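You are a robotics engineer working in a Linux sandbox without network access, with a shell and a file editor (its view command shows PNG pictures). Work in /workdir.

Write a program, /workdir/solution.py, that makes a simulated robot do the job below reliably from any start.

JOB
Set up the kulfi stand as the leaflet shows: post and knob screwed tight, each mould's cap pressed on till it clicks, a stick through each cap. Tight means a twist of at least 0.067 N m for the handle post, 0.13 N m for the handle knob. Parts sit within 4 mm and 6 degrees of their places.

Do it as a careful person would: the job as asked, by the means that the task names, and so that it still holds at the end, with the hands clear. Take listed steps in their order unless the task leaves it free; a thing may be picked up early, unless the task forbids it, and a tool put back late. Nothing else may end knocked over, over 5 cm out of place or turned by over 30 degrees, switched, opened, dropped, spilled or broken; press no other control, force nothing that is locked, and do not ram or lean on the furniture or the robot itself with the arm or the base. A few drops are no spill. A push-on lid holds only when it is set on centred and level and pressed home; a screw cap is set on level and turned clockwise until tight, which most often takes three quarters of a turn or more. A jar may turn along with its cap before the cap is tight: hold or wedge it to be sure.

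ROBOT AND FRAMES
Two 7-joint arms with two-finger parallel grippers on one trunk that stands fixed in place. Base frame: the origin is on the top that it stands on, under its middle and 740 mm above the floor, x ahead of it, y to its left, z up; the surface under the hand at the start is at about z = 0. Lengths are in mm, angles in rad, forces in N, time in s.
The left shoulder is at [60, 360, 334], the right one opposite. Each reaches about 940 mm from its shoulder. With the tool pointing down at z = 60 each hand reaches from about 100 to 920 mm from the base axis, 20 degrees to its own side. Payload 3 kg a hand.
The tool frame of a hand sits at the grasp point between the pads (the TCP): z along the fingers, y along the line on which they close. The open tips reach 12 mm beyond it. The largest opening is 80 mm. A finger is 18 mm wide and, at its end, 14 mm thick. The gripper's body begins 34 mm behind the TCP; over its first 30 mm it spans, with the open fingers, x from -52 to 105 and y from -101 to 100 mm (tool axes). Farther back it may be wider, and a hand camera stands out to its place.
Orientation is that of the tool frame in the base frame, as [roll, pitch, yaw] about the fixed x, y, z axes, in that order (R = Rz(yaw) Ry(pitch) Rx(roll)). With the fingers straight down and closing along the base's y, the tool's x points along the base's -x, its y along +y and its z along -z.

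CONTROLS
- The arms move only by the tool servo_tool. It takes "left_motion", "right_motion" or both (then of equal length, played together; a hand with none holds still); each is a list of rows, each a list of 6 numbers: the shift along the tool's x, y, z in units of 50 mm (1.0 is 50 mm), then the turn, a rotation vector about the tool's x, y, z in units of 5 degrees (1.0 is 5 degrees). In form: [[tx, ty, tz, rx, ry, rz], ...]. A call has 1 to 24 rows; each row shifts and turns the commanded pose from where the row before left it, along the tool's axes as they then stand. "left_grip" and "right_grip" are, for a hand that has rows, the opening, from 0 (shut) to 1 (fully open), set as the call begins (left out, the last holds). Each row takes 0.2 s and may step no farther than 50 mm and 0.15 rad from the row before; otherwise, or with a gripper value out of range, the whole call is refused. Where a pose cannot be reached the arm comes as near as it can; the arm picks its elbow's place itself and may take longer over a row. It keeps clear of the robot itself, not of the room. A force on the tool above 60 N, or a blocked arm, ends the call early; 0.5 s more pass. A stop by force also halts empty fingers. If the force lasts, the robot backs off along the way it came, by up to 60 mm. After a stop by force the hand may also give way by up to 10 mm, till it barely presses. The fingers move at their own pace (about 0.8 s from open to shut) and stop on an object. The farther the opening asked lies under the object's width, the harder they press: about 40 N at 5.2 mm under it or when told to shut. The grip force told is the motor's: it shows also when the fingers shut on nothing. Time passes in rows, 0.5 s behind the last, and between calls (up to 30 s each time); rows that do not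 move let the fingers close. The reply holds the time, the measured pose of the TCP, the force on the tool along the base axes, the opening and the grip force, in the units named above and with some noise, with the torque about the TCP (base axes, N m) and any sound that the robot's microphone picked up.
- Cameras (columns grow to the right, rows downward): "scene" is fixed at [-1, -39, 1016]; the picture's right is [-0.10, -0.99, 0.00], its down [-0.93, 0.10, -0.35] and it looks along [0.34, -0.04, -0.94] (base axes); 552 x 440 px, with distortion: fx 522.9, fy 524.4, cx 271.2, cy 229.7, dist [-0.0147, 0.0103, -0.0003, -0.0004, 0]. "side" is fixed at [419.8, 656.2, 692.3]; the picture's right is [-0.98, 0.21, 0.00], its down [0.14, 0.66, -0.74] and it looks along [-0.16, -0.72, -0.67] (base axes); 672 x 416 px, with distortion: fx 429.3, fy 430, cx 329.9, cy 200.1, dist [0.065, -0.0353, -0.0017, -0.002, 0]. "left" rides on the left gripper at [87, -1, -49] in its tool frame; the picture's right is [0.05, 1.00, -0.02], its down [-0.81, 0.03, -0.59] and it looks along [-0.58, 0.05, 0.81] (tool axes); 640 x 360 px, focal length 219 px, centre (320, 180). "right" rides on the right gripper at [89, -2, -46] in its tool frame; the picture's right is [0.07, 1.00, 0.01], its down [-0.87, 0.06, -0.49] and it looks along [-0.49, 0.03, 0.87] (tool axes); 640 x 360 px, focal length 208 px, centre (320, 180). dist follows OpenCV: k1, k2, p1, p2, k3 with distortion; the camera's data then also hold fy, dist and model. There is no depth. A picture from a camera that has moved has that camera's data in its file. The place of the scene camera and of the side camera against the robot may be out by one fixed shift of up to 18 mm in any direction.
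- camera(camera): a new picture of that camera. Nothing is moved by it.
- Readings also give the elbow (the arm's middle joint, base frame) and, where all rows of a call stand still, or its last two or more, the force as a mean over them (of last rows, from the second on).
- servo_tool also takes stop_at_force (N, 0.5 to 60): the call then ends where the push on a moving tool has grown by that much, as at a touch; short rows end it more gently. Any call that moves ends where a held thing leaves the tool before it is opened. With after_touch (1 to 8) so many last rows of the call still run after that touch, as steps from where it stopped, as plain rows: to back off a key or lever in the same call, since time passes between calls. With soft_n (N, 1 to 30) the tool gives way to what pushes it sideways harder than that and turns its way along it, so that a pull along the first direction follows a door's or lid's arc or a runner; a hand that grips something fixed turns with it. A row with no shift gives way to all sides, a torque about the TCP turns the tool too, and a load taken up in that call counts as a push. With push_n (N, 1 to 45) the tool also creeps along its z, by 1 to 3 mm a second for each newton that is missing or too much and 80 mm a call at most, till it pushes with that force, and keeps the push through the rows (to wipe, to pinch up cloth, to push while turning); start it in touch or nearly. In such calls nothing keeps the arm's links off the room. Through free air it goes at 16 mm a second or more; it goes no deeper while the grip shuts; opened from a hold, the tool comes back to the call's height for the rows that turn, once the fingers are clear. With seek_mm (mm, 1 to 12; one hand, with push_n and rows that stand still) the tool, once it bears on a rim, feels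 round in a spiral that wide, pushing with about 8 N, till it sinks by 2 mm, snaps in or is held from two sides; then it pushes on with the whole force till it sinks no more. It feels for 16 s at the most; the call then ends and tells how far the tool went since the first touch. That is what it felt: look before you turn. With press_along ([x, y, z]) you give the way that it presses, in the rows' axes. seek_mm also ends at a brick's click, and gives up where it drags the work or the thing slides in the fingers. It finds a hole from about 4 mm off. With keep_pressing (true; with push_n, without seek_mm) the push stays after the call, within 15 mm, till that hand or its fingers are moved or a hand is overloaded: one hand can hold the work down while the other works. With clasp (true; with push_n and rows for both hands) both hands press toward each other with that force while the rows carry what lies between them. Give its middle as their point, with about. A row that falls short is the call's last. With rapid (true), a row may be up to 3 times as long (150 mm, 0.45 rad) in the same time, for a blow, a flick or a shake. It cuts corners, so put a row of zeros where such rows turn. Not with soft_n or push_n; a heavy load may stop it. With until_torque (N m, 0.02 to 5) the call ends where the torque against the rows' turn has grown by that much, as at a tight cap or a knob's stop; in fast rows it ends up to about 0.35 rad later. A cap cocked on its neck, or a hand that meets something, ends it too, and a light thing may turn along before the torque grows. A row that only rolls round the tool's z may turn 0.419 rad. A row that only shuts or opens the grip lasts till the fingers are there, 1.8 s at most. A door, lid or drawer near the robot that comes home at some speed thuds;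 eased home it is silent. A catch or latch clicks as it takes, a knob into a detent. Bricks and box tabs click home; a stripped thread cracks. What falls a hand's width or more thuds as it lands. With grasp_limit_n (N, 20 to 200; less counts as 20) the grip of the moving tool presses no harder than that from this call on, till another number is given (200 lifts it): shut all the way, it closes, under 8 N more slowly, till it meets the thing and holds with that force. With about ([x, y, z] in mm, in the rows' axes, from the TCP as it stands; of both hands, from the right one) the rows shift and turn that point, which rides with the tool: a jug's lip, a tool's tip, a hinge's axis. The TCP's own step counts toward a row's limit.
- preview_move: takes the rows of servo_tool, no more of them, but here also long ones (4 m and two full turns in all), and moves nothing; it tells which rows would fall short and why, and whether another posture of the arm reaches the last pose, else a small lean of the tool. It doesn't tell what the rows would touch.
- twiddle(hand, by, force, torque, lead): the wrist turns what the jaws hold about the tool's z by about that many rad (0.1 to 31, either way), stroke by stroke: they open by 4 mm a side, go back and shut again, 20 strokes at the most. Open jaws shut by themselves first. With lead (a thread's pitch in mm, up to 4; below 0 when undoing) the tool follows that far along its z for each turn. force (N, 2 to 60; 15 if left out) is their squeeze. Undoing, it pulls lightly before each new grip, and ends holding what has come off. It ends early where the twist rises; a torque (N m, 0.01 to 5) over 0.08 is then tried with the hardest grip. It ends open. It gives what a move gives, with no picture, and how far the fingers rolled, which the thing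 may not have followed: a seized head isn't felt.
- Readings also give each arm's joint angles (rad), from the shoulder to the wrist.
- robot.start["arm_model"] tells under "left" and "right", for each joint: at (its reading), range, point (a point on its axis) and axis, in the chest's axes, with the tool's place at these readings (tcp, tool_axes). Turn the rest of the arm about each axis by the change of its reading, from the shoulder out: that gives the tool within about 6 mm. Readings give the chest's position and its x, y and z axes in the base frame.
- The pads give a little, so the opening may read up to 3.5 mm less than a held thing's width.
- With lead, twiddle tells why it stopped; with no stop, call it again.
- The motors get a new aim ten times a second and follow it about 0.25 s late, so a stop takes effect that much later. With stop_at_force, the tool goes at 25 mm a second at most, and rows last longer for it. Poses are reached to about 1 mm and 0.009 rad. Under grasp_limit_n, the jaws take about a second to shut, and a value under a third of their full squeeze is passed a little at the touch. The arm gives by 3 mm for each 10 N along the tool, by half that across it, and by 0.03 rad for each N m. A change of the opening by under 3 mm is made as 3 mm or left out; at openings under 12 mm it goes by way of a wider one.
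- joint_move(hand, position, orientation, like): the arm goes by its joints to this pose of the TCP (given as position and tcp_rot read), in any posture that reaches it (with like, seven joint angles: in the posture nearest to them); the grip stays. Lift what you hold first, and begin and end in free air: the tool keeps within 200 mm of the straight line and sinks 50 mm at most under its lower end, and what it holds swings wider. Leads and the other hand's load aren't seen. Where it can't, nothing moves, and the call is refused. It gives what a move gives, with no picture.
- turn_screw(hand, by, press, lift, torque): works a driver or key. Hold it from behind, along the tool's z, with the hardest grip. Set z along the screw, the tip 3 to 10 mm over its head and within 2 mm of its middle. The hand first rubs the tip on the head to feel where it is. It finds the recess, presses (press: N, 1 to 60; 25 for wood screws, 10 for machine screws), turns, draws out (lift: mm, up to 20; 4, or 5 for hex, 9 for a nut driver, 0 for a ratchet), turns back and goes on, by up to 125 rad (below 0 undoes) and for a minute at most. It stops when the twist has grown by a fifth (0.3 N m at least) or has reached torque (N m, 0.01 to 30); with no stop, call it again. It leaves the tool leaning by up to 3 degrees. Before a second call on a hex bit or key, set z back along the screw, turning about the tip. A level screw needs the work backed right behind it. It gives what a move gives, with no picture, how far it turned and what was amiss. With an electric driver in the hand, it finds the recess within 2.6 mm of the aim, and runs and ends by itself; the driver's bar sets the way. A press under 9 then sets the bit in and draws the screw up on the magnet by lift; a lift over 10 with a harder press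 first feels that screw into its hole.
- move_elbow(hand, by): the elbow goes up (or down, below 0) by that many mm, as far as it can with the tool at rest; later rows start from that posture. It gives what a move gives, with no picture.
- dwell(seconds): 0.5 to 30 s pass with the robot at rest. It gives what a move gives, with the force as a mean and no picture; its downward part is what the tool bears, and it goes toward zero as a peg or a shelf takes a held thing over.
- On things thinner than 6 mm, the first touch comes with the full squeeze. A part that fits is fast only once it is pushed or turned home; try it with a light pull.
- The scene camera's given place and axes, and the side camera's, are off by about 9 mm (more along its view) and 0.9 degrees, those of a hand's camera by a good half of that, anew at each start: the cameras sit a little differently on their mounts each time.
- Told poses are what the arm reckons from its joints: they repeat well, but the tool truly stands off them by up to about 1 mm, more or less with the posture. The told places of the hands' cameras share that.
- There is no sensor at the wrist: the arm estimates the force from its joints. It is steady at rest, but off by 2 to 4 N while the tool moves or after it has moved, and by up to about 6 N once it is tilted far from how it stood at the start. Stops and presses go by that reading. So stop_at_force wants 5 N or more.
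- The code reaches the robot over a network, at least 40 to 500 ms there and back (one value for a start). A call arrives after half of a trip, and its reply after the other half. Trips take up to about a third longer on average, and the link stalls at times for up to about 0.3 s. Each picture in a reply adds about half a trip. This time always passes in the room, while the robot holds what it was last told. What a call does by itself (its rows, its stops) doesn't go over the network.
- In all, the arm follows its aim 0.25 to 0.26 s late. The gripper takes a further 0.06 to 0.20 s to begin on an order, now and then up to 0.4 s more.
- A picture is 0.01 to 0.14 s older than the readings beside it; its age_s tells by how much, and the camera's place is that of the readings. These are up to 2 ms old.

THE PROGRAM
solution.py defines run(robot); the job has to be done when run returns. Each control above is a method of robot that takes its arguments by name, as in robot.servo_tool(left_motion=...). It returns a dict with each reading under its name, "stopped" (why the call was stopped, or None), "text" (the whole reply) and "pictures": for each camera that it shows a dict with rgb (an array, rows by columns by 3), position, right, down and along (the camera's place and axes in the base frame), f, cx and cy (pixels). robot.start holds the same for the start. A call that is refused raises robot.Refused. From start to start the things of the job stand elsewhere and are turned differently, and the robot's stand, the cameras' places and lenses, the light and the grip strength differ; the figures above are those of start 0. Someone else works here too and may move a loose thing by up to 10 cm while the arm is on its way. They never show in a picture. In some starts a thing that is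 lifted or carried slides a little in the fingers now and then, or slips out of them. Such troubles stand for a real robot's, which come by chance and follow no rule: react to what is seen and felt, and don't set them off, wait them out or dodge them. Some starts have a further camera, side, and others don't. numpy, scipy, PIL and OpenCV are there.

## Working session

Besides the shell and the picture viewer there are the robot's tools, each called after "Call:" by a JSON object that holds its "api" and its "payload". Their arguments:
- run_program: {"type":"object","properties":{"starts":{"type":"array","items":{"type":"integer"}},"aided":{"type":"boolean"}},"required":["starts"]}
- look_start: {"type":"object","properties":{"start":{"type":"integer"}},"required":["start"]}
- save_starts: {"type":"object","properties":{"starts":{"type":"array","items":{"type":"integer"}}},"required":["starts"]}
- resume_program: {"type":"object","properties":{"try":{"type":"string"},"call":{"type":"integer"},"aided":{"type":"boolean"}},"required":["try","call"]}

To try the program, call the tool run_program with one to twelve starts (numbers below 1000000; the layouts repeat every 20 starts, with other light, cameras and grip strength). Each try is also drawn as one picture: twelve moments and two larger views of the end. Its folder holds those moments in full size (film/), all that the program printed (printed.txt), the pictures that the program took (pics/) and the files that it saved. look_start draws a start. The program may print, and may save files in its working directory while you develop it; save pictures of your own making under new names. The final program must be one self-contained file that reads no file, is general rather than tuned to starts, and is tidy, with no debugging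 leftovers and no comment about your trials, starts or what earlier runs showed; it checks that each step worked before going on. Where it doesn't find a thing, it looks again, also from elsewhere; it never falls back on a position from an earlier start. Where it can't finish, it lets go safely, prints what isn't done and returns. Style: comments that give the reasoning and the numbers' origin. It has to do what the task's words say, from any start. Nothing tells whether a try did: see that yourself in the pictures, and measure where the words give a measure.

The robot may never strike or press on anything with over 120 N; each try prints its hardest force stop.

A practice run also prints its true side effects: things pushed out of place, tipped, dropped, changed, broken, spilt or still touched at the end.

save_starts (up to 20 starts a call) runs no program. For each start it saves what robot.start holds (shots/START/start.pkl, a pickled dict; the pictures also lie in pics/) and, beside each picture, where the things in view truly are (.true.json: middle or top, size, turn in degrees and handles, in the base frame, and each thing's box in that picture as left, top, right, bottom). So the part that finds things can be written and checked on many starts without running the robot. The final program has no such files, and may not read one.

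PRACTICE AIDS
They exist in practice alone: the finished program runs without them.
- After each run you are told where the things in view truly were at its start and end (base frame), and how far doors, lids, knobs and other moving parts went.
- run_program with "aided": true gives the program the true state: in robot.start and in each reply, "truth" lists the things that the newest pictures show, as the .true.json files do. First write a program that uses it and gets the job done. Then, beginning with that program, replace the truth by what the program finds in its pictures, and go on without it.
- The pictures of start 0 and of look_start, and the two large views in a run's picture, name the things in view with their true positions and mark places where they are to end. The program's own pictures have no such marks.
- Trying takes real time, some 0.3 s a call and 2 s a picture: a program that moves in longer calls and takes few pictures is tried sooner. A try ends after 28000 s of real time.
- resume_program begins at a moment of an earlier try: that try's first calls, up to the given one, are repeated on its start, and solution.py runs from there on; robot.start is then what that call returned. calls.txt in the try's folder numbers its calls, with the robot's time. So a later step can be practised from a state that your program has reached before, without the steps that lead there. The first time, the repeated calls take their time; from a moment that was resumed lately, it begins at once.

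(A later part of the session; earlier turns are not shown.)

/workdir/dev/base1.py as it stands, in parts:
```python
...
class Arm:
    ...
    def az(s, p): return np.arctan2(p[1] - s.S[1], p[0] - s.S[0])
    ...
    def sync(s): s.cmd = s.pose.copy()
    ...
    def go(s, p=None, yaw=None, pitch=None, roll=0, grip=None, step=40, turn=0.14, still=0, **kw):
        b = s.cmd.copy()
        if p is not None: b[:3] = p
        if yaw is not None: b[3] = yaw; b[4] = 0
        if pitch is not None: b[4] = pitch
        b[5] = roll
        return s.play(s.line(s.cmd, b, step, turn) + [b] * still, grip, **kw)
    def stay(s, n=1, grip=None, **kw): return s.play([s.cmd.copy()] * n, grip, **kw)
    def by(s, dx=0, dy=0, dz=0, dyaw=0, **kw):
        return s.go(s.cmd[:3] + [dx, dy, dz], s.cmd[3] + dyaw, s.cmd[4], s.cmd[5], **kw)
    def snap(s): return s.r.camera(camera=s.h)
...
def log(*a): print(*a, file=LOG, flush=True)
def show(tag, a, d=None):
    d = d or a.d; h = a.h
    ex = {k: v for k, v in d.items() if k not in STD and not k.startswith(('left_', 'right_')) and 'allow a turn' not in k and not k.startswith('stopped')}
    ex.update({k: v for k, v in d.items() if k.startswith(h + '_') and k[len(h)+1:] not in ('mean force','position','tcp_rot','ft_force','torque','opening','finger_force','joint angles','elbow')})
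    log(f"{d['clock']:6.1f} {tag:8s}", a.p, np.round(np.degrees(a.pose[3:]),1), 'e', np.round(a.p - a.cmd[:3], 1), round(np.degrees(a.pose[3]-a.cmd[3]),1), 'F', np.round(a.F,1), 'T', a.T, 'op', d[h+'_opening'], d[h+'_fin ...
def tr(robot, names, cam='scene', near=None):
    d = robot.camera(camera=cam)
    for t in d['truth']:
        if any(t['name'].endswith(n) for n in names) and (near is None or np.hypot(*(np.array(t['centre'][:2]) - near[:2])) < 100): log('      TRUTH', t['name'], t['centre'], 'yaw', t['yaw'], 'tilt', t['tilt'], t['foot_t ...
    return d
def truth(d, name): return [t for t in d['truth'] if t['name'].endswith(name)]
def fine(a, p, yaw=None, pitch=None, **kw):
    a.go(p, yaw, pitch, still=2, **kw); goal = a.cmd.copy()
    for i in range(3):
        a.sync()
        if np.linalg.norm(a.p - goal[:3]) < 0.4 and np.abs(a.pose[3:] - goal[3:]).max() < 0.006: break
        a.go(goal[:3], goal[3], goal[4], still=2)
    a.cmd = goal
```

```bash
cd /workdir; cat solution.py | sed -n '/^def run/,$p'; cat runs/013_start3/log.txt | cut -c1-220 | tail -40; tail -5 runs/012_start3/calls.txt
```

```text
def run(robot):
    L, R = Arm(robot, 'left'), Arm(robot, 'right')
    S = np.array([283.2, -160.2]); az = L.az(S)
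    def yaws():
        d = robot.camera(camera='left'); return [t['yaw'] for n in ('stand', 'post', 'knob') for t in truth(d, n)], [t['centre'] for t in truth(d, 'stand')], [t['foot_top_z'] for t in truth(d, 'knob')]
    fine(L, [*S, 156], az + 1.3)
    L.stay(grip=0); L.by(dz=-9, step=3, still=2); show('press', L)
    L.by(dyaw=-4.4, turn=0.07, until_torque=0.3); show('turn', L); log(yaws())
    L.stay(3); show('rest', L)
    L.by(dz=-12, step=3, still=2); show('press', L)
    for i in range(6):
        L.by(dyaw=-0.03, turn=0.025, still=2); show('t', L); log('     ', yaws())
    L.by(dz=12, step=5); L.stay(grip=46); L.by(dz=60, still=1); L.sync(); show('end', L); log(yaws())
    st = truth(L.snap(), 'stand')[0]; S = np.array(st['centre'][:2])
    ring = [S + 64.8 * np.array([np.cos(a), np.sin(a)]) for a in np.radians(st['yaw'] + 60 * np.arange(6))]
    for m, k in (((366, -22, 93), 0), ((451, -133, 84), 1)):
        L.go([m[0], m[1], 220], -0.3, grip=62); L.sync(); fine(L, [m[0], m[1], m[2] + 30]); L.snap()
        L.go([m[0], m[1], m[2] - 4], step=15, still=1); show('at', L)
        L.stay(grip=0); show('grip', L); L.by(dz=130); L.sync()
        ya = np.radians(st['yaw'] + 60 * k)
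        L.go([*ring[k], 220], ya); L.sync(); fine(L, [*ring[k], 165]); tr(robot, ['mould'], 'left', ring[k])
        L.go([*ring[k], 75], step=10, stop_at_force=6); show('in', L); tr(robot, ['mould', 'stand'], 'left', ring[k])
        L.stay(grip=52); L.by(dz=60, step=20); tr(robot, ['mould', 'stand'], 'left', ring[k]); L.by(dz=80); L.sync()
    L.go([400, 300, 280], 0)
 404.6 press    [ 283.8 -160.4  156. ] [ 7.9  0.1 -0.1] e [ 0.6 -0.2  9. ] 0.2 F [-4.1  5.5 18.2] T [0.06 0.05 0.01] op 31.5 32.4  
 419.6 turn     [ 284.3 -161.4  154.9] [-244.1    0.5   -0.2] e [ 1.1 -1.2  7.9] 0.3 F [-1.   2.  15.6] T [ 0.12 -0.03  0.13] op 31.5 31.9  
([-102.0, -113.0, 107.0], [[284.0, -161.0, 30.0]], [[134.0, 161.0]])
 421.2 rest     [ 284.3 -161.4  154.9] [-244.1    0.5   -0.3] e [ 1.1 -1.2  7.9] 0.3 F [-0.9  1.7 15.2] T [ 0.1  -0.04  0.13] op 31.5 31.9  
 423.0 press    [ 284.8 -162.4  152.1] [-244.1    0.8   -0.1] e [ 1.6 -2.2 17.1] 0.3 F [-5.4  8.9 36.8] T [ 0.1  -0.12  0.1 ] op 31.8 32.3  
 424.5 t        [ 284.8 -162.4  152.1] [-246.     0.7   -0.2] e [ 1.6 -2.2 17.1] 0.1 F [-5.2  8.6 36.6] T [ 0.18 -0.16  0.05] op 31.8 32.0  
      ([-102.0, -113.0, 100.0], [[284.0, -162.0, 30.0]], [[134.0, 161.0]])
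 426.2 t        [ 284.8 -162.4  152.1] [-247.8    0.6   -0.3] e [ 1.6 -2.2 17.1] 0.0 F [-5.5  8.6 37.4] T [ 0.15 -0.16  0.02] op 31.8 32.4  
      ([-102.0, -113.0, 98.0], [[284.0, -162.0, 30.0]], [[134.0, 161.0]])
 427.9 t        [ 284.9 -162.5  152.1] [-249.4    0.6   -0.3] e [ 1.7 -2.3 17.1] 0.2 F [-4.7  8.8 37.3] T [0.22 0.03 0.01] op 31.8 31.1  
      ([-102.0, -113.0, 96.0], [[284.0, -162.0, 30.0]], [[134.0, 161.0]])
 429.9 t        [ 284.8 -162.6  152.1] [-251.1    0.8   -0.2] e [ 1.6 -2.4 17.1] 0.2 F [-5.1  7.5 35.9] T [0.39 0.06 0.05] op 31.8 32.0  
      ([-102.0, -113.0, 94.0], [[284.0, -162.0, 30.0]], [[134.0, 160.0]])
 431.6 t        [ 284.9 -162.7  152.1] [-252.8    0.8   -0.3] e [ 1.7 -2.5 17.1] 0.2 F [-3.9  5.8 35.8] T [ 0.32 -0.22  0.15] op 31.8 32.1  
      ([-102.0, -113.0, 93.0], [[284.0, -162.0, 30.0]], [[134.0, 161.0]])
 433.3 t        [ 284.9 -162.7  152.1] [-254.5    0.7   -0.4] e [ 1.7 -2.5 17.1] 0.2 F [-5.8  7.9 36.2] T [ 0.25 -0.21  0.13] op 31.8 32.1  
      ([-102.0, -113.0, 91.0], [[284.0, -162.0, 30.0]], [[134.0, 161.0]])
 437.6 end      [ 283.4 -159.9  207.6] [-254.5    0.2   -0. ] e [0. 0. 0.] 0.0 F [-1.4  0.6  0.1] T [ 0.04 -0.1   0.07] op 45.6 0.0  
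([-102.0, -113.0, 91.0], [[284.0, -162.0, 30.0]], [[134.0, 161.0]])
 452.6 at       [366.3 -22.   89.2] [-17.5   0.1  -0. ] e [0.3 0.  0.2] -0.1 F [-1.1 -0.6 -0.2] T [ 0.11 -0.12 -0.01] op 61.5 0.0  
 454.4 grip     [366.2 -22.1  89.2] [-17.6   0.1   0. ] e [ 0.2 -0.1  0.2] -0.2 F [-1.  -0.7  0. ] T [ 0.14 -0.09 -0.02] op 44.1 31.7  
      TRUTH kulfi mould [277.0, -194.0, 180.0] yaw 176.0 tilt 120 [134.0, 227.0] 
 466.7 in       [ 270.  -224.1  153.7] [-102.1   -0.1    0.1] e [0. 0. 0.] 0.0 F [-1.4 -1.6  0.6] T [ 0.25 -0.17  0.02] op 43.2 29.1 stopped in row 2 (left hand): the force on the tool changed by as much as w 
      TRUTH kulfi stand [269.0, -173.0, 30.0] yaw -103.0 tilt 0 [-6.0, 66.0] 
      TRUTH kulfi mould [275.0, -198.0, 176.0] yaw 178.0 tilt 133 [125.0, 226.0] 
      TRUTH kulfi stand [269.0, -173.0, 30.0] yaw -103.0 tilt 0 [-6.0, 66.0] 
      TRUTH kulfi mould [316.0, -311.0, 21.0] yaw -112.0 tilt 82 [-14.0, 55.0] 
 478.8 at       [ 450.8 -132.7   79.9] [-17.7   0.3   0. ] e [-0.2  0.3 -0.1] -0.1 F [-1.5 -0.2  0.6] T [-0.02 -0.12  0.03] op 62.1 0.0  
 480.4 grip     [ 450.7 -132.8   80. ] [-17.7   0.2   0. ] e [-0.3  0.2  0. ] -0.1 F [-1.6 -0.2  0.6] T [-0.02 -0.13  0.03] op 43.2 31.6  
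      TRUTH kulfi mould [331.0, -206.0, 125.0] yaw -174.0 tilt 0 [79.0, 170.0] 
 488.6 in       [ 332.  -206.2  135.1] [-42.1   0.4   0. ] e [0. 0. 0.] 0.0 F [-0.6  0.6  0.5] T [-0.06  0.03  0.11] op 42.9 31.9 stopped in row 4 (left hand): the force on the tool changed by as much as w 
      TRUTH kulfi stand [269.0, -173.0, 30.0] yaw -103.0 tilt 0 [-6.0, 66.0] 
      TRUTH kulfi mould [331.0, -206.0, 95.0] yaw -176.0 tilt 1 [49.0, 141.0] 
      TRUTH kulfi stand [269.0, -173.0, 30.0] yaw -103.0 tilt 0 [-6.0, 66.0] 
      TRUTH kulfi mould [331.0, -205.0, 95.0] yaw -176.0 tilt 0 [50.0, 140.0] 
260 393.5 s camera
261 394.8 s servo_tool
262 395.9 s servo_tool
263 397.0 s servo_tool
264 397.2 s camera
```

View /workdir/start0/pics/000_scene.png

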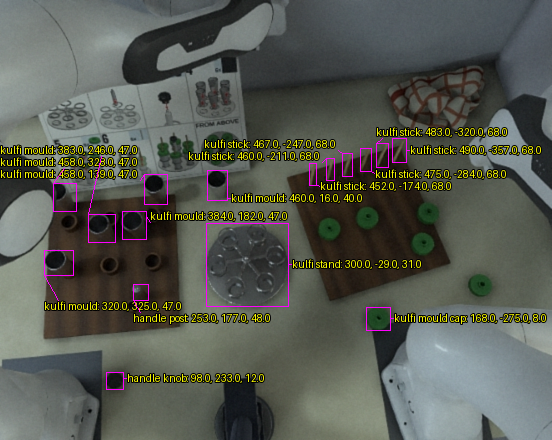

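```bash
cd /workdir; ls runs/013_start3 runs/012_start3 shots/3 shots/3/pics; cat runs/013_start3/printed.txt | tail -5; python3 -c "
import json,glob
for f in sorted(glob.glob('shots/3/pics/*true.json'))[:2]:
    print(f); d=json.load(open(f)); print(json.dumps(d)[:3000])
"
```

```text
runs/012_start3:
calls.txt
film
film.png
log.txt
pics
printed.txt
solution.py

runs/013_start3:
calls.txt
film
film.png
log.txt
pics
printed.txt
solution.py

shots/3:
pics
start.pkl

shots/3/pics:
000_left.json
000_left.png
000_left.true.json
000_right.json
000_right.png
000_right.true.json
000_scene.json
000_scene.png
000_scene.true.json
000_side.json
000_side.png
000_side.true.json
shots/3/pics/000_left.true.json
{"time_s": 0.0, "things": [{"name": "kulfi stand", "centre": [285.0, -160.0, 30.0], "size": [189.0, 189.0, 71.0], "yaw": -96.0, "tilt": 0, "foot_top_z": [-6.0, 66.0]}, {"name": "kulfi mould", "centre": [337.0, 195.0, 48.0], "size": [45.0, 45.0, 90.0], "yaw": 80.0, "tilt": 0, "foot_top_z": [3.0, 93.0]}, {"name": "kulfi stick", "centre": [445.0, -333.0, 72.0], "size": [6.0, 6.0, 138.0], "yaw": 84.0, "tilt": 0, "foot_top_z": [3.0, 141.0], "box": [53, 0, 85, 4]}, {"name": "kulfi mould", "centre": [386.0, 109.0, 48.0], "size": [45.0, 45.0, 90.0], "yaw": -118.0, "tilt": 0, "foot_top_z": [3.0, 93.0]}, {"name": "kulfi stick", "centre": [440.0, -376.0, 72.0], "size": [6.0, 6.0, 138.0], "yaw": 84.0, "tilt": 0, "foot_top_z": [3.0, 141.0]}, {"name": "kulfi mould", "centre": [366.0, -22.0, 48.0], "size": [45.0, 45.0, 90.0], "yaw": -111.0, "tilt": 0, "foot_top_z": [3.0, 93.0]}, {"name": "kulfi stick", "centre": [436.0, -418.0, 72.0], "size": [6.0, 6.0, 138.0], "yaw": 84.0, "tilt": 0, "foot_top_z": [3.0, 141.0]}, {"name": "kulfi mould", "centre": [407.0, 182.0, 48.0], "size": [45.0, 45.0, 90.0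], "yaw": 136.0, "tilt": 0, "foot_top_z": [3.0, 93.0]}, {"name": "kulfi stick", "centre": [432.0, -460.0, 72.0], "size": [6.0, 6.0, 138.0], "yaw": 84.0, "tilt": 0, "foot_top_z": [3.0, 141.0]}, {"name": "kulfi mould", "centre": [470.0, 65.0, 48.0], "size": [45.0, 45.0, 90.0], "yaw": 132.0, "tilt": 0, "foot_top_z": [3.0, 93.0], "box": [402, 1, 461, 53]}, {"name": "kulfi stick", "centre": [428.0, -503.0, 72.0], "size": [6.0, 6.0, 138.0], "yaw": 84.0, "tilt": 0, "foot_top_z": [3.0, 141.0]}, {"name": "kulfi mould", "centre": [451.0, -133.0, 39.0], "size": [45.0, 45.0, 90.0], "yaw": -150.0, "tilt": 0, "foot_top_z": [-6.0, 85.0], "box": [219, 0, 270, 30]}, {"name": "kulfi stick", "centre": [423.0, -545.0, 72.0], "size": [6.0, 6.0, 138.0], "yaw": 84.0, "tilt": 0, "foot_top_z": [3.0, 141.0]}, {"name": "handle post", "centre": [247.0, 43.0, 49.0], "size": [17.0, 17.0, 92.0], "yaw": 14.0, "tilt": 0, "foot_top_z": [3.0, 94.0]}, {"name": "handle knob", "centre": [287.0, 156.0, 16.0], "size": [33.0, 33.0, 27.0], "yaw": 76.0, "tilt": 0, "foot_top_z": [3.0, 29.0]}, {"name": "kulfi mould cap", "centre": [234.0, -362.0, 12.0], "size": [52.0, 50.0, 19.0], "yaw": -10.0, "tilt": 0, "foot_top_z": [3.0, 22.0]}]}
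shots/3/pics/000_right.true.json
{"time_s": 0.0, "things": [{"name": "kulfi stand", "centre": [285.0, -160.0, 30.0], "size": [189.0, 189.0, 71.0], "yaw": -96.0, "tilt": 0, "foot_top_z": [-6.0, 66.0], "box": [465, 0, 640, 91]}, {"name": "kulfi mould", "centre": [337.0, 195.0, 48.0], "size": [45.0, 45.0, 90.0], "yaw": 80.0, "tilt": 0, "foot_top_z": [3.0, 93.0]}, {"name": "kulfi stick", "centre": [445.0, -333.0, 72.0], "size": [6.0, 6.0, 138.0], "yaw": 84.0, "tilt": 0, "foot_top_z": [3.0, 141.0], "box": [399, 137, 431, 171]}, {"name": "kulfi mould", "centre": [386.0, 109.0, 48.0], "size": [45.0, 45.0, 90.0], "yaw": -118.0, "tilt": 0, "foot_top_z": [3.0, 93.0]}, {"name": "kulfi stick", "centre": [440.0, -376.0, 72.0], "size": [6.0, 6.0, 138.0], "yaw": 84.0, "tilt": 0, "foot_top_z": [3.0, 141.0], "box": [373, 135, 396, 168]}, {"name": "kulfi mould", "centre": [366.0, -22.0, 48.0], "size": [45.0, 45.0, 90.0], "yaw": -111.0, "tilt": 0, "foot_top_z": [3.0, 93.0], "box": [598, 69, 640, 99]}, {"name": "kulfi stick", "centre": [436.0, -418.0, 72.0], "size": [6.0, 6.0, 138.0], "yaw": 84.0, "tilt": 0, "foot_top_z": [3.0, 141.0], "box": [348, 133, 361, 166]}, {"name": "kulfi mould", "centre": [407.0, 182.0, 48.0], "size": [45.0, 45.0, 90.0], "yaw": 136.0, "tilt": 0, "foot_top_z": [3.0, 93.0]}, {"name": "kulfi stick", "centre": [432.0, -460.0, 72.0], "size": [6.0, 6.0, 138.0], "yaw": 84.0, "tilt": 0, "foot_top_z": [3.0, 141.0], "box": [321, 131, 326, 163]}, {"name": "kulfi mould", "centre": [470.0, 65.0, 48.0], "size": [45.0, 45.0, 90.0], "yaw": 132.0, "tilt": 0, "foot_top_z": [3.0, 93.0], "box": [613, 136, 640, 160]}, {"name": "kulfi stick", "centre": [428.0, -503.0, 72.0], "size": [6.0, 6.0, 138.0], "yaw": 84.0, "tilt": 0, "foot_top_z": [3.0, 141.0], "box": [286, 129, 300, 160]}, {"name":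 "kulfi mould", "centre": [451.0, -133.0, 39.0], "size": [45.0, 45.0, 90.0], "yaw": -150.0, "tilt": 0, "foot_top_z": [-6.0, 85.0], "box": [500, 126, 572, 166]}, {"name": "kulfi stick", "centre": [423.0, -545.0, 72.0], "size": [6.0, 6.0, 138.0], "yaw": 84.0, "tilt": 0, "foot_top_z": [3.0, 141.0], "box": [250, 127, 274, 158]}, {"name": "handle post", "centre": [247.0, 43.0, 49.0], "size": [17.0, 17.0, 92.0], "yaw": 14.0, "tilt": 0, "foot_top_z": [3.0, 94.0]}, {"name": "handle knob", "centre": [287.0, 156.0, 16.0], "size": [33.0, 33.0, 27.0], "yaw": 76.0, "tilt": 0, "foot_top_z": [3.0, 29.0]}, {"name": "kulfi mould cap", "centre": [234.0, -362.0, 12.0], "size": [52.0, 50.0, 19.0], "yaw": -10.0, "tilt": 0, "foot_top_z": [3.0, 22.0]}]}
```

View /workdir/runs/013_start3/film.png

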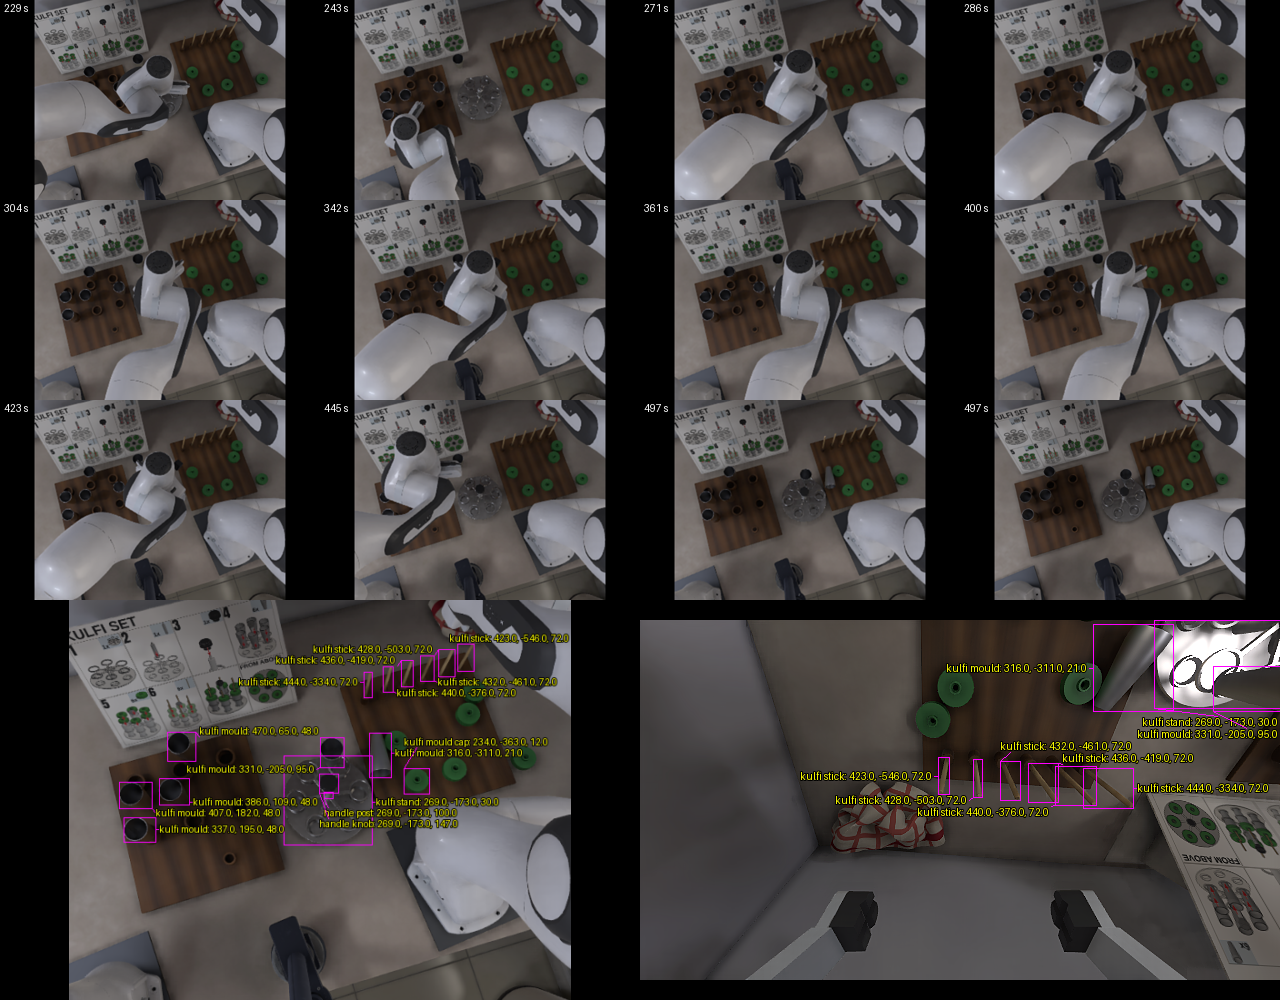

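```bash
cd /workdir; cat runs/012_start3/log.txt | sed 's/  */ /g; s/\[ /[/g; s/ \]/]/g' | cut -c1-200 | tail -60; sed -n '/^def run/,$p' runs/012_start3/solution.py
```

```text
 242.9 at [288.7 156.2 23.5] [37.3 -17.2 -0.2] e [1.7 0.2 1.5] -0.5 F [-0.1 -0.7 -0.5] T [-0.04 -0.05 -0.09] op 44.1 0.0 
 244.9 grip [288.7 156.2 23.5] [37.3 -17.2 -0.2] e [1.7 0.2 1.5] -0.5 F [-0.3 -0.6 -0.3] T [-0.06 -0.06 -0.12] op 31.5 32.0 
 253.0 above [283.1 -160.2 168.8] [-66.9 -17.2 0.1] e [-1.2 -0.2 -0.2] -0.3 F [-0.8 -0.8 -0.8] T [0.12 0.02 0.12] op 31.5 31.5 
 255.1 down [283.6 -160. 165.2] [-66.8 -17.2 0.1] e [0. 0. 0.] 0.0 F [0.2 0.3 -1.] T [-0.1 0.01 0.14] op 31.5 32.0 stopped in row 5 (left hand): the force on the tool changed by as much as w 
([-104.0, -114.0, -27.0], [[284.0, -160.0, 30.0]], [[144.0, 171.0]])
([-104.0, -114.0, -85.0], [[284.0, -160.0, 30.0]], [[141.0, 168.0]])
 271.2 turn [284.2 -162. 163.9] [-238.7 0.2 -0.1] e [-0.1 -2. 5.5] -0.1 F [1.6 -1.1 7.9] T [-0.17 0.16 0.] op 31.2 31.6 
31.2 ([-104.0, -114.0, 18.0], [[283.0, -161.0, 30.0]], [[140.0, 167.0]])
 285.0 turn [283.9 -161.4 164.3] [-238.8 0.2 -0.] e [-0.4 -1.4 6.7] -0.2 F [-0.5 1.9 8.3] T [-0.25 0.13 -0.01] op 31.8 31.7 
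31.8 ([-103.0, -114.0, 120.0], [[283.0, -161.0, 30.0]], [[139.0, 166.0]])
 298.2 turn [284.4 -161.5 164.2] [-238.6 0.1 0.] e [0.1 -1.5 7.4] -0.0 F [1.6 0.8 10.4] T [-0.25 0.07 -0.03] op 31.2 31.7 
31.2 ([-103.0, -113.0, -137.0], [[284.0, -161.0, 30.0]], [[139.0, 165.0]])
 311.7 turn [284.2 -161.3 164.] [-238.7 0.3 0.] e [-0.1 -1.3 8.] -0.1 F [-1.3 0.8 8.4] T [0.09 -0.02 0.] op 31.5 31.8 
31.5 ([-103.0, -113.0, -35.0], [[284.0, -161.0, 30.0]], [[138.0, 164.0]])
 324.6 turn [283.9 -160.8 164.] [-238.8 0.3 0.1] e [-0.4 -0.8 8.8] -0.2 F [-0.3 1. 10.4] T [0.03 -0.02 0.11] op 31.5 32.3 
31.5 ([-103.0, -113.0, 67.0], [[284.0, -161.0, 30.0]], [[137.0, 164.0]])
 338.0 turn [283.4 -161.1 163.8] [-238.5 0.1 0.1] e [-0.9 -1.1 9.4] 0.1 F [-1.6 4.7 11.4] T [-0.15 0.3 -0.01] op 31.2 32.2 
31.2 ([-103.0, -113.0, 169.0], [[283.0, -161.0, 30.0]], [[136.0, 163.0]])
 353.2 turn [284. -160.8 164.5] [-238.6 0.1 -0.] e [-0.3 -0.8 10.9] -0.1 F [-2.3 1.7 11.6] T [-0.07 -0.01 0.09] op 31.8 31.7 
31.8 ([-103.0, -113.0, -89.0], [[283.0, -161.0, 30.0]], [[135.0, 162.0]])
 367.1 turn [284.1 -161.1 163.7] [-238.3 0.1 0.2] e [-0.2 -1.1 10.9] 0.2 F [-1.7 7.6 12.3] T [-0.35 0.08 0.] op 31.2 32.0 
31.2 ([-103.0, -113.0, 14.0], [[284.0, -161.0, 30.0]], [[135.0, 161.0]])
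 379.8 press [284. -160.9 164.6] [-9.3 -0.3 0.] e [-0.3 -0.9 19.8] 0.1 F [-6.2 7.8 34.3] T [0. 0.02 0.1] op 31.2 31.5 
 381.3 t [284. -160.9 164.5] [-10.6 -0.2 -0.] e [-0.3 -0.9 19.7] 0.5 F [-6.2 8. 34.9] T [0.06 0.05 0.08] op 31.2 32.8 
 ([-102.0, -113.0, 13.0], [[284.0, -161.0, 30.0]], [[135.0, 161.0]])
 383.0 t [284. -160.9 164.5] [-12.3 -0.2 0.] e [-0.3 -0.9 19.7] 0.5 F [-6.9 7.9 35.3] T [0.14 -0.17 0.06] op 31.2 31.3 
 ([-102.0, -113.0, 11.0], [[284.0, -161.0, 30.0]], [[135.0, 161.0]])
 384.7 t [284. -160.9 164.5] [-14.3 -0.2 0.1] e [-0.3 -0.9 19.7] 0.2 F [-6.6 7.1 34.1] T [0.08 -0.01 0.05] op 31.2 31.8 
 ([-102.0, -113.0, 9.0], [[284.0, -161.0, 30.0]], [[135.0, 161.0]])
 386.5 t [284. -160.9 164.5] [-16.1 -0.3 0.1] e [-0.3 -0.9 19.7] 0.2 F [-5.4 7.1 33.2] T [0.18 -0.04 -0.02] op 31.2 32.2 
 ([-102.0, -113.0, 7.0], [[284.0, -161.0, 30.0]], [[135.0, 161.0]])
 388.2 t [284. -160.9 164.4] [-17.7 -0.3 0.1] e [-0.3 -0.9 19.6] 0.3 F [-6.6 8. 34.7] T [0.12 -0.07 0.03] op 31.2 31.8 
 ([-102.0, -113.0, 5.0], [[284.0, -161.0, 30.0]], [[135.0, 161.0]])
 389.9 t [284.1 -160.9 164.4] [-19.5 -0.4 0.1] e [-0.2 -0.9 19.6] 0.2 F [-6.8 8.8 35.5] T [-0.05 -0.14 -0.03] op 31.2 31.8 
 ([-102.0, -113.0, 4.0], [[284.0, -161.0, 30.0]], [[135.0, 161.0]])
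 391.6 t [284.2 -161. 164.4] [-21.3 -0.4 -0.] e [-0.1 -1. 19.6] 0.1 F [-6.8 6.3 32.] T [0.18 -0.16 0.04] op 31.2 31.6 
 ([-102.0, -113.0, 2.0], [[284.0, -161.0, 30.0]], [[135.0, 161.0]])
 393.3 t [284.2 -161. 164.4] [-23. -0.1 -0.] e [-0.1 -1. 19.6] 0.1 F [-8.5 7.4 32.] T [0.12 -0.37 -0.02] op 31.2 32.4 
 ([-102.0, -113.0, 0.0], [[284.0, -161.0, 30.0]], [[135.0, 161.0]])
 397.0 end [282.9 -160.1 215.1] [-23. 0.1 -0.1] e [-1.4 -0.1 6.3] 0.1 F [-0.4 0.3 -0.4] T [-0.01 0.01 0.05] op 46.2 0.0 
([-102.0, -113.0, 0.0], [[283.0, -160.0, 30.0]], [[135.0, 161.0]])
def run(robot):
    L, R = Arm(robot, 'left'), Arm(robot, 'right')
    S = np.array([284.3, -160.]); az = L.az(S)
    def yaws():
        d = robot.camera(camera='left'); return [t['yaw'] for n in ('stand', 'post', 'knob') for t in truth(d, n)], [t['centre'] for t in truth(d, 'stand')], [t['foot_top_z'] for t in truth(d, 'knob')]
    L.cmd[:] = [285, -160, 111, L.cmd[3], 0, 0]
    L.by(dz=6.3); L.stay(grip=44)
    L.by(dz=90); L.go([287, 156, 210], 0.66); L.go([287, 156, 110], 0.66, -0.3, still=1); L.snap()
    L.go([287, 156, 22], step=20, still=1, stop_at_force=8); show('at', L); L.snap()
    L.stay(grip=0); show('grip', L); L.snap()
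    if L.op < 20: return
    L.go([287, 156, 200], step=20); L.go([*S, 200], az, -0.3, still=1); L.go([*S, 169], step=15, still=2); show('above', L); L.snap()
    L.go([*S, 150], step=2, stop_at_force=8); show('down', L); log(yaws())
    z = L.p[2]
    L.by(dyaw=-1.0); L.stay(grip=46); L.go([*S, z], az + 1.5, 0, still=1); log(yaws())
    for k in range(8):
        L.stay(grip=0); op = L.op
        L.go([*S, z - 6], step=3)
        d = L.go([*S, z - 6.8], az + 1.5 - 4.5, turn=0.2, until_torque=0.3); show('turn', L)
        log(op, yaws())
        if d['stopped']: break
        z -= 0.8
        L.go([*S, z], step=5)
        L.stay(grip=46)
        L.go(None, az + 1.5, turn=0.4)
    L.go([*S, z], step=5); L.stay(grip=46); L.go(None, az + 1.0, turn=0.14)
    L.stay(grip=0); L.go([*S, z - 14], step=3, still=2); show('press', L)
    for i in range(8):
        L.by(dyaw=-0.03, turn=0.025, still=2); show('t', L); log('     ', yaws())
    L.go([*S, z], step=5); L.stay(grip=46); L.by(dz=50); show('end', L); log(yaws())
```

```bash
cd /workdir; cat dev/base1.py > solution.py; cat >> solution.py <<'E'
def run(robot):
    L, R = Arm(robot, 'left'), Arm(robot, 'right')
    S = np.array([283.2, -160.2]); az = L.az(S)
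    def yaws():
        d = robot.camera(camera='left'); return [t['yaw'] for n in ('stand', 'post', 'knob') for t in truth(d, n)], [t['centre'] for t in truth(d, 'stand')], [t['foot_top_z'] for t in truth(d, 'knob')]
    fine(L, [*S, 156], az + 1.3)
    L.stay(grip=0); L.by(dz=-9, step=3, still=2); show('press', L)
    L.by(dyaw=-4.4, turn=0.14, until_torque=0.3); show('turn', L); log(yaws())
    L.by(dz=9, step=5); L.stay(grip=46); L.by(dyaw=4.4, turn=0.4); L.sync(); fine(L, [*S, 155], az + 1.3); L.stay(3); show('free', L)
    L.stay(grip=0); L.by(dz=-10, step=3, still=2); show('press', L)
    for i in range(40):
        L.by(dyaw=-0.1, turn=0.05, still=2); show('t', L); y = yaws(); log('     ', y)
        if abs(L.T[2]) > 0.45 or abs(y[0][0] + 102) > 6: break
    L.stay(3); show('rest', L)
    L.by(dz=10, step=5); L.stay(grip=46); L.stay(3); show('free', L); L.by(dz=60, still=1); L.sync(); show('end', L); log(yaws())
E
```

```text
(no output)
```

Call:
{"api": "resume_program", "payload": {"try": "012_start3", "call": 264, "aided": true}}

```text
start 3: the program ran to its end; ended at 452 s after 42 calls; force stops 0; side effects: none; picture: runs/014_start3/film.png
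truly, at the start (base frame, mm): kulfi stand middle [285.0, -160.0, 30.0], turned -96.0 degrees; kulfi mould middle [337.0, 195.0, 48.0], turned 80.0 degrees; kulfi stick middle [445.0, -333.0, 72.0], turned 84.0 degrees; kulfi mould middle [386.0, 109.0, 48.0], turned -118.0 degrees; kulfi stick middle [440.0, -376.0, 72.0], turned 84.0 degrees; kulfi mould middle [366.0, -22.0, 48.0], turned -111.0 degrees; kulfi stick middle [436.0, -418.0, 72.0], turned 84.0 degrees; kulfi mould middle [407.0, 182.0, 48.0], turned 136.0 degrees; kulfi stick middle [432.0, -460.0, 72.0], turned 84.0 degrees; kulfi mould middle [470.0, 65.0, 48.0], turned 132.0 degrees; kulfi stick middle [428.0, -503.0, 72.0], turned 84.0 degrees; kulfi mould middle [451.0, -133.0, 39.0], turned -150.0 degrees; kulfi stick middle [423.0, -545.0, 72.0], turned 84.0 degrees; handle post middle [247.0, 43.0, 49.0], turned 14.0 degrees; handle knob middle [287.0, 156.0, 16.0], turned 76.0 degrees; kulfi mould cap middle [234.0, -362.0, 12.0], turned -10.0 degrees
truly, at the end (base frame, mm): kulfi stand middle [283.0, -160.0, 30.0], turned -107.0 degrees; kulfi mould middle [337.0, 195.0, 48.0], turned 80.0 degrees; kulfi stick middle [445.0, -333.0, 72.0], turned 84.0 degrees; kulfi mould middle [386.0, 109.0, 48.0], turned -118.0 degrees; kulfi stick middle [440.0, -376.0, 72.0], turned 84.0 degrees; kulfi mould middle [366.0, -22.0, 48.0], turned -111.0 degrees; kulfi stick middle [436.0, -418.0, 72.0], turned 84.0 degrees; kulfi mould middle [407.0, 182.0, 48.0], turned 136.0 degrees; kulfi stick middle [432.0, -460.0, 72.0], turned 84.0 degrees; kulfi mould middle [470.0, 65.0, 48.0], turned 132.0 degrees; kulfi stick middle [428.0, -503.0, 72.0], turned 84.0 degrees; kulfi mould middle [451.0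, -133.0, 39.0], turned -150.0 degrees; kulfi stick middle [423.0, -545.0, 72.0], turned 84.0 degrees; handle post middle [283.0, -160.0, 100.0], turned -118.0 degrees; handle knob middle [283.0, -160.0, 147.0], turned 59.0 degrees; kulfi mould cap middle [234.0, -362.0, 12.0], turned -10.0 degrees
```

```bash
cd /workdir; dev/lg 190 100
```

```text
/workdir/runs/014_start3 05:40
 401.9 press [283.6 -160.5 155.8] [7.8 0. 0.1] e [0.4 -0.3 8.8] 0.1 F [-5.5 7.2 19.4] T [0.04 -0.05 -0.04] op 31.5 32.3 
 411.2 turn [284.3 -161.6 154.7] [-244.3 0.5 0.1] e [1.1 -1.4 7.7] 0.1 F [-1.1 2.9 15.4] T [-0.06 -0.13 -0.05] op 31.5 32.8 
([-102.0, -113.0, 107.0], [[284.0, -162.0, 30.0]], [[134.0, 161.0]])
 422.9 free [283.8 -160.4 155.5] [7.6 -0.1 0.2] e [0.6 -0.2 0.5] -0.1 F [-0.6 -0.2 -0.4] T [0.02 -0.05 0.] op 45.6 0.2 
 426.6 press [284.7 -161. 155.3] [7.7 -0. 0.3] e [1.5 -0.8 10.3] 0.0 F [-5. 6.2 24.5] T [0.19 0.06 0.] op 31.5 32.0 
 428.1 t [284.6 -161. 155.3] [2.1 -0.1 0.3] e [1.4 -0.8 10.3] 0.1 F [-4.8 6. 25.] T [0.24 0.03 -0.07] op 31.5 32.4 
 ([-102.0, -112.0, 102.0], [[284.0, -161.0, 30.0]], [[134.0, 161.0]])
 429.9 t [284.8 -161.2 155.2] [-3.6 -0.1 0.3] e [1.6 -1. 10.2] 0.2 F [-4.3 6.2 22.9] T [0.21 0.05 0.04] op 31.5 31.7 
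 ([-102.0, -112.0, 96.0], [[284.0, -161.0, 30.0]], [[134.0, 161.0]])
 431.6 t [284.8 -161.3 155.2] [-9.4 -0.1 0.2] e [1.6 -1.1 10.2] 0.1 F [-4.9 5.1 24.2] T [0.25 -0.11 0.03] op 31.5 32.0 
 ([-102.0, -112.0, 90.0], [[284.0, -161.0, 30.0]], [[134.0, 161.0]])
 433.3 t [284.8 -161.2 155.2] [-15.1 -0.2 0.1] e [1.6 -1. 10.2] 0.1 F [-4.8 3.9 24.3] T [0.23 -0.01 0.13] op 31.5 31.6 
 ([-102.0, -112.0, 85.0], [[284.0, -161.0, 30.0]], [[134.0, 161.0]])
 435.0 t [285. -161.4 154.9] [-20.7 -0.2 0.3] e [1.8 -1.2 9.9] 0.3 F [-5.5 3.2 23.6] T [0.06 -0.03 0.11] op 31.5 31.3 
 ([-102.0, -112.0, 80.0], [[284.0, -161.0, 30.0]], [[134.0, 161.0]])
 436.8 t [284.7 -161.6 154.6] [-26.4 -0.3 0.4] e [1.5 -1.4 9.6] 0.3 F [-3. 1.5 22.6] T [0.2 -0.02 0.04] op 31.2 31.5 
 ([-102.0, -112.0, 76.0], [[284.0, -161.0, 30.0]], [[134.0, 161.0]])
 438.5 t [284.6 -161.7 154.5] [-32.1 -0.4 0.3] e [1.4 -1.5 9.5] 0.3 F [-0.8 1.6 21.6] T [0.08 0.16 0.14] op 31.2 31.7 
 ([-102.0, -112.0, 70.0], [[284.0, -161.0, 30.0]], [[134.0, 160.0]])
 440.3 t [284.7 -161.8 154.4] [-37.8 -0.2 0.3] e [1.5 -1.6 9.4] 0.3 F [-2.3 2.6 20.8] T [-0.29 0.05 0.] op 31.2 31.6 
 ([-102.0, -112.0, 65.0], [[284.0, -161.0, 30.0]], [[134.0, 161.0]])
 442.1 t [284.8 -161.9 153.6] [-42.9 -0.4 0.5] e [1.6 -1.7 8.6] 1.0 F [-0. 0.3 17.8] T [-0.05 0.18 0.36] op 31.2 31.2 
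 ([-103.0, -113.0, 64.0], [[284.0, -161.0, 30.0]], [[134.0, 161.0]])
 443.8 t [284.9 -162. 153.1] [-48.4 -0.3 0.2] e [1.7 -1.8 8.1] 1.2 F [-2.5 -0.5 18.7] T [0.05 -0.22 0.54] op 31.2 31.2 
 ([-106.0, -117.0, 60.0], [[284.0, -162.0, 30.0]], [[134.0, 160.0]])
 445.4 rest [284.8 -162. 153.1] [-48.6 -0.2 0.2] e [1.6 -1.8 8.1] 1.0 F [-2.4 -0.5 18.7] T [0.07 -0.19 0.42] op 31.2 31.0 
 450.7 free [282.7 -159.9 151.1] [-49.3 0.1 0.1] e [-0.5 0.3 -3.9] 0.3 F [-0.8 1.2 -0.6] T [-0.05 0.01 0.08] op 46.2 0.0 
 452.0 end [284.3 -159.7 215.4] [-49.3 0.1 0.1] e [0. 0. 0.] 0.0 F [-1.7 -1.3 -0.9] T [0.17 -0.11 0.18] op 46.2 0.1 
([-107.0, -118.0, 59.0], [[283.0, -160.0, 30.0]], [[134.0, 161.0]])
```

```bash
cd /workdir; tail -2 runs/014_start3/calls.txt; cat dev/base1.py > solution.py; cat >> solution.py <<'E'
def run(robot):
    L, R = Arm(robot, 'left'), Arm(robot, 'right')
    st = truth(L.snap(), 'stand')[0]; S = np.array(st['centre'][:2]); P = 0.45
    L.by(dz=70); L.sync()
    for m, a, yp, yl in (((366, -22, 93), 13, -52, -52), ((451, -133, 85), -47, -100, -112)):
        st = truth(robot.camera(camera='left'), 'stand')[0]; S = np.array(st['centre'][:2])
        a = np.radians(a + st['yaw'] + 107); ring = S + 64.8 * np.array([np.cos(a), np.sin(a)])
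        L.go([m[0], m[1], 285], np.radians(yp), P, grip=62); L.sync(); fine(L, [m[0], m[1], m[2] + 40], np.radians(yp), P); L.snap()
        L.go([m[0], m[1], m[2] - 3], step=15, still=1); show('at', L)
        L.stay(grip=0); show('grip', L); L.snap(); L.go([m[0], m[1], 290]); L.sync()
        L.go([*ring, 290], np.radians(yl), P); L.sync(); fine(L, [*ring, 165], np.radians(yl), P); tr(robot, ['mould'], 'left', ring)
        L.go([*ring, 100], step=10, stop_at_force=6); show('in', L); tr(robot, ['mould', 'stand'], 'left', ring)
        for i in range(10):
            L.by(dz=-2.5, still=2); show('dn', L)
            if L.F[2] > 6: break
        tr(robot, ['mould', 'stand'], 'left', ring); L.sync(); 
        L.stay(grip=54); L.by(dz=60, step=20); tr(robot, ['mould', 'stand'], 'left', ring); L.go([*ring, 285]); L.sync()
    L.go([380, 100, 300], -0.5, 0); L.go([400, 450, 300], 0.3, 0)
    tr(robot, ['cap', 'stick'], 'right')
    R.go([330, -400, 280], 0, 0.45); tr(robot, ['cap'], 'right')
    R.go([300, -400, 200], 0, 0.45); tr(robot, ['cap'], 'right')
E
```

```text
305 452.0 s servo_tool
306 452.2 s camera
```

Call:
{"api": "resume_program", "payload": {"try": "014_start3", "call": 306, "aided": true}}

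```text
start 3: the program ran to its end; ended at 503 s after 41 calls; force stops 0; side effects: kulfi mould5 is still touched; picture: runs/015_start3/film.png
truly, at the start (base frame, mm): kulfi stand middle [285.0, -160.0, 30.0], turned -96.0 degrees; kulfi mould middle [337.0, 195.0, 48.0], turned 80.0 degrees; kulfi stick middle [445.0, -333.0, 72.0], turned 84.0 degrees; kulfi mould middle [386.0, 109.0, 48.0], turned -118.0 degrees; kulfi stick middle [440.0, -376.0, 72.0], turned 84.0 degrees; kulfi mould middle [366.0, -22.0, 48.0], turned -111.0 degrees; kulfi stick middle [436.0, -418.0, 72.0], turned 84.0 degrees; kulfi mould middle [407.0, 182.0, 48.0], turned 136.0 degrees; kulfi stick middle [432.0, -460.0, 72.0], turned 84.0 degrees; kulfi mould middle [470.0, 65.0, 48.0], turned 132.0 degrees; kulfi stick middle [428.0, -503.0, 72.0], turned 84.0 degrees; kulfi mould middle [451.0, -133.0, 39.0], turned -150.0 degrees; kulfi stick middle [423.0, -545.0, 72.0], turned 84.0 degrees; handle post middle [247.0, 43.0, 49.0], turned 14.0 degrees; handle knob middle [287.0, 156.0, 16.0], turned 76.0 degrees; kulfi mould cap middle [234.0, -362.0, 12.0], turned -10.0 degrees
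truly, at the end (base frame, mm): kulfi stand middle [283.0, -160.0, 30.0], turned -107.0 degrees; kulfi mould middle [337.0, 195.0, 48.0], turned 80.0 degrees; kulfi stick middle [445.0, -333.0, 72.0], turned 84.0 degrees; kulfi mould middle [386.0, 109.0, 48.0], turned -118.0 degrees; kulfi stick middle [440.0, -376.0, 72.0], turned 84.0 degrees; kulfi mould middle [346.0, -145.0, 48.0], turned -111.0 degrees; kulfi stick middle [436.0, -418.0, 72.0], turned 84.0 degrees; kulfi mould middle [407.0, 182.0, 48.0], turned 136.0 degrees; kulfi stick middle [432.0, -460.0, 72.0], turned 84.0 degrees; kulfi mould middle [470.0, 65.0, 48.0], turned 132.0 degrees; kulfi stick middle [428.0, -503.0, 72.0], turned 84.0 degrees; kulfi mould middle [327.0, -208.0, 143.0], turned -162.0 degrees; kulfi stick middle [423.0, -545.0, 72.0], turned 84.0 degrees; handle post middle [283.0, -160.0, 100.0], turned -118.0 degrees; handle knob middle [283.0, -160.0, 147.0], turned 59.0 degrees; kulfi mould cap middle [193.0, -601.0, 4.0], turned -93.0 degrees
```

```bash
cd /workdir; dev/lg 170 100; ls runs/015_start3/pics/*.png; tail -1 runs/015_start3/calls.txt
```

```text
/workdir/runs/015_start3 05:51
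 463.0 at [366. -21.4 90.] [-52.2 25.7 -0.] e [0. 0.6 0.] -0.2 F [-0.8 -0.2 -0.7] T [-0.06 -0.13 -0.05] op 62.1 0.0 
 464.6 grip [365.9 -21.5 90.1] [-52.1 25.7 0.1] e [-0.1 0.5 0.1] -0.1 F [-0.9 -0.2 -0.6] T [-0.05 -0.13 -0.06] op 44.1 31.9 
 TRUTH kulfi mould [346.0, -146.0, 123.0] yaw -111.0 tilt 0 [78.0, 168.0] 
 473.4 in [345.6 -144.2 99.6] [-52.1 25.7 0.1] e [-0.5 1.2 -0.4] -0.1 F [-0.1 2.1 -1.2] T [-0.17 0.08 0.] op 44.1 31.5 
 TRUTH kulfi stand [283.0, -160.0, 30.0] yaw -107.0 tilt 0 [-6.0, 66.0] 
 TRUTH kulfi mould [346.0, -145.0, 58.0] yaw -111.0 tilt 0 [12.0, 103.0] 
 474.9 dn [345.5 -144.6 97.2] [-52.1 25.7 0.1] e [-0.6 0.8 -0.3] -0.1 F [-0.2 2.3 -1.3] T [-0.21 0.03 -0.01] op 44.1 32.1 
 476.2 dn [345.5 -144.4 94.9] [-52.1 25.7 0.1] e [-0.6 1. -0.1] -0.1 F [-1.8 0.8 -1.4] T [-0.17 -0.11 -0.03] op 44.1 32.1 
 477.5 dn [345.3 -144.7 92.4] [-52.1 25.7 0.1] e [-0.8 0.7 -0.1] -0.1 F [-1.3 0.4 -1.6] T [-0.08 -0.13 -0.04] op 44.1 31.9 
 478.7 dn [345.6 -144.6 90.3] [-52.1 25.7 0.1] e [-0.5 0.8 0.3] -0.1 F [-1.7 2.5 0.9] T [-0.16 -0.14 -0.05] op 44.1 32.7 
 480.0 dn [345.9 -145. 90.3] [-52.1 25.7 0.1] e [-0.2 0.4 2.8] -0.1 F [-3.3 3.8 7.5] T [-0.08 -0.12 -0.12] op 44.1 31.4 
 TRUTH kulfi stand [283.0, -160.0, 30.0] yaw -107.0 tilt 0 [-6.0, 66.0] 
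 TRUTH kulfi mould [346.0, -145.0, 48.0] yaw -111.0 tilt 0 [3.0, 94.0] 
 TRUTH kulfi stand [283.0, -160.0, 30.0] yaw -107.0 tilt 0 [-6.0, 66.0] 
 TRUTH kulfi mould [346.0, -145.0, 48.0] yaw -111.0 tilt 0 [3.0, 93.0] 
 494.5 at [450.4 -132. 81.4] [-100.4 25.8 -0.2] e [-0.6 1. -0.6] -0.4 F [-0.5 0.8 0.5] T [-0.11 -0.12 -0.11] op 62.1 0.0 
 496.3 grip [450.3 -132. 81.5] [-100.4 25.8 -0.1] e [-0.7 1. -0.5] -0.4 F [-0.6 0.9 0.5] T [-0.14 -0.11 -0.1] op 43.5 31.4 
 502.4 !! [327. -207.5 185.1] [-111.8 25.6 0.1] e [0. 0. 0.] 0.0 F [-1.4 -0.5 -1.] T [0.09 -0.24 -0.16] op 43.5 32.0 {'left hand out of reach, approached as far as the ar
[-1.691, -0.611, 2.852, 1.578, -0.145, 1.304, -0.707]
runs/015_start3/pics/354_left.png
runs/015_start3/pics/355_left.png
runs/015_start3/pics/357_left.png
runs/015_start3/pics/363_left.png
runs/015_start3/pics/366_left.png
runs/015_start3/pics/371_left.png
runs/015_start3/pics/373_left.png
runs/015_start3/pics/379_left.png
runs/015_start3/pics/382_left.png
runs/015_start3/pics/384_left.png
runs/015_start3/pics/391_left.png
runs/015_start3/pics/394_left.png
347 502.4 s servo_tool
```

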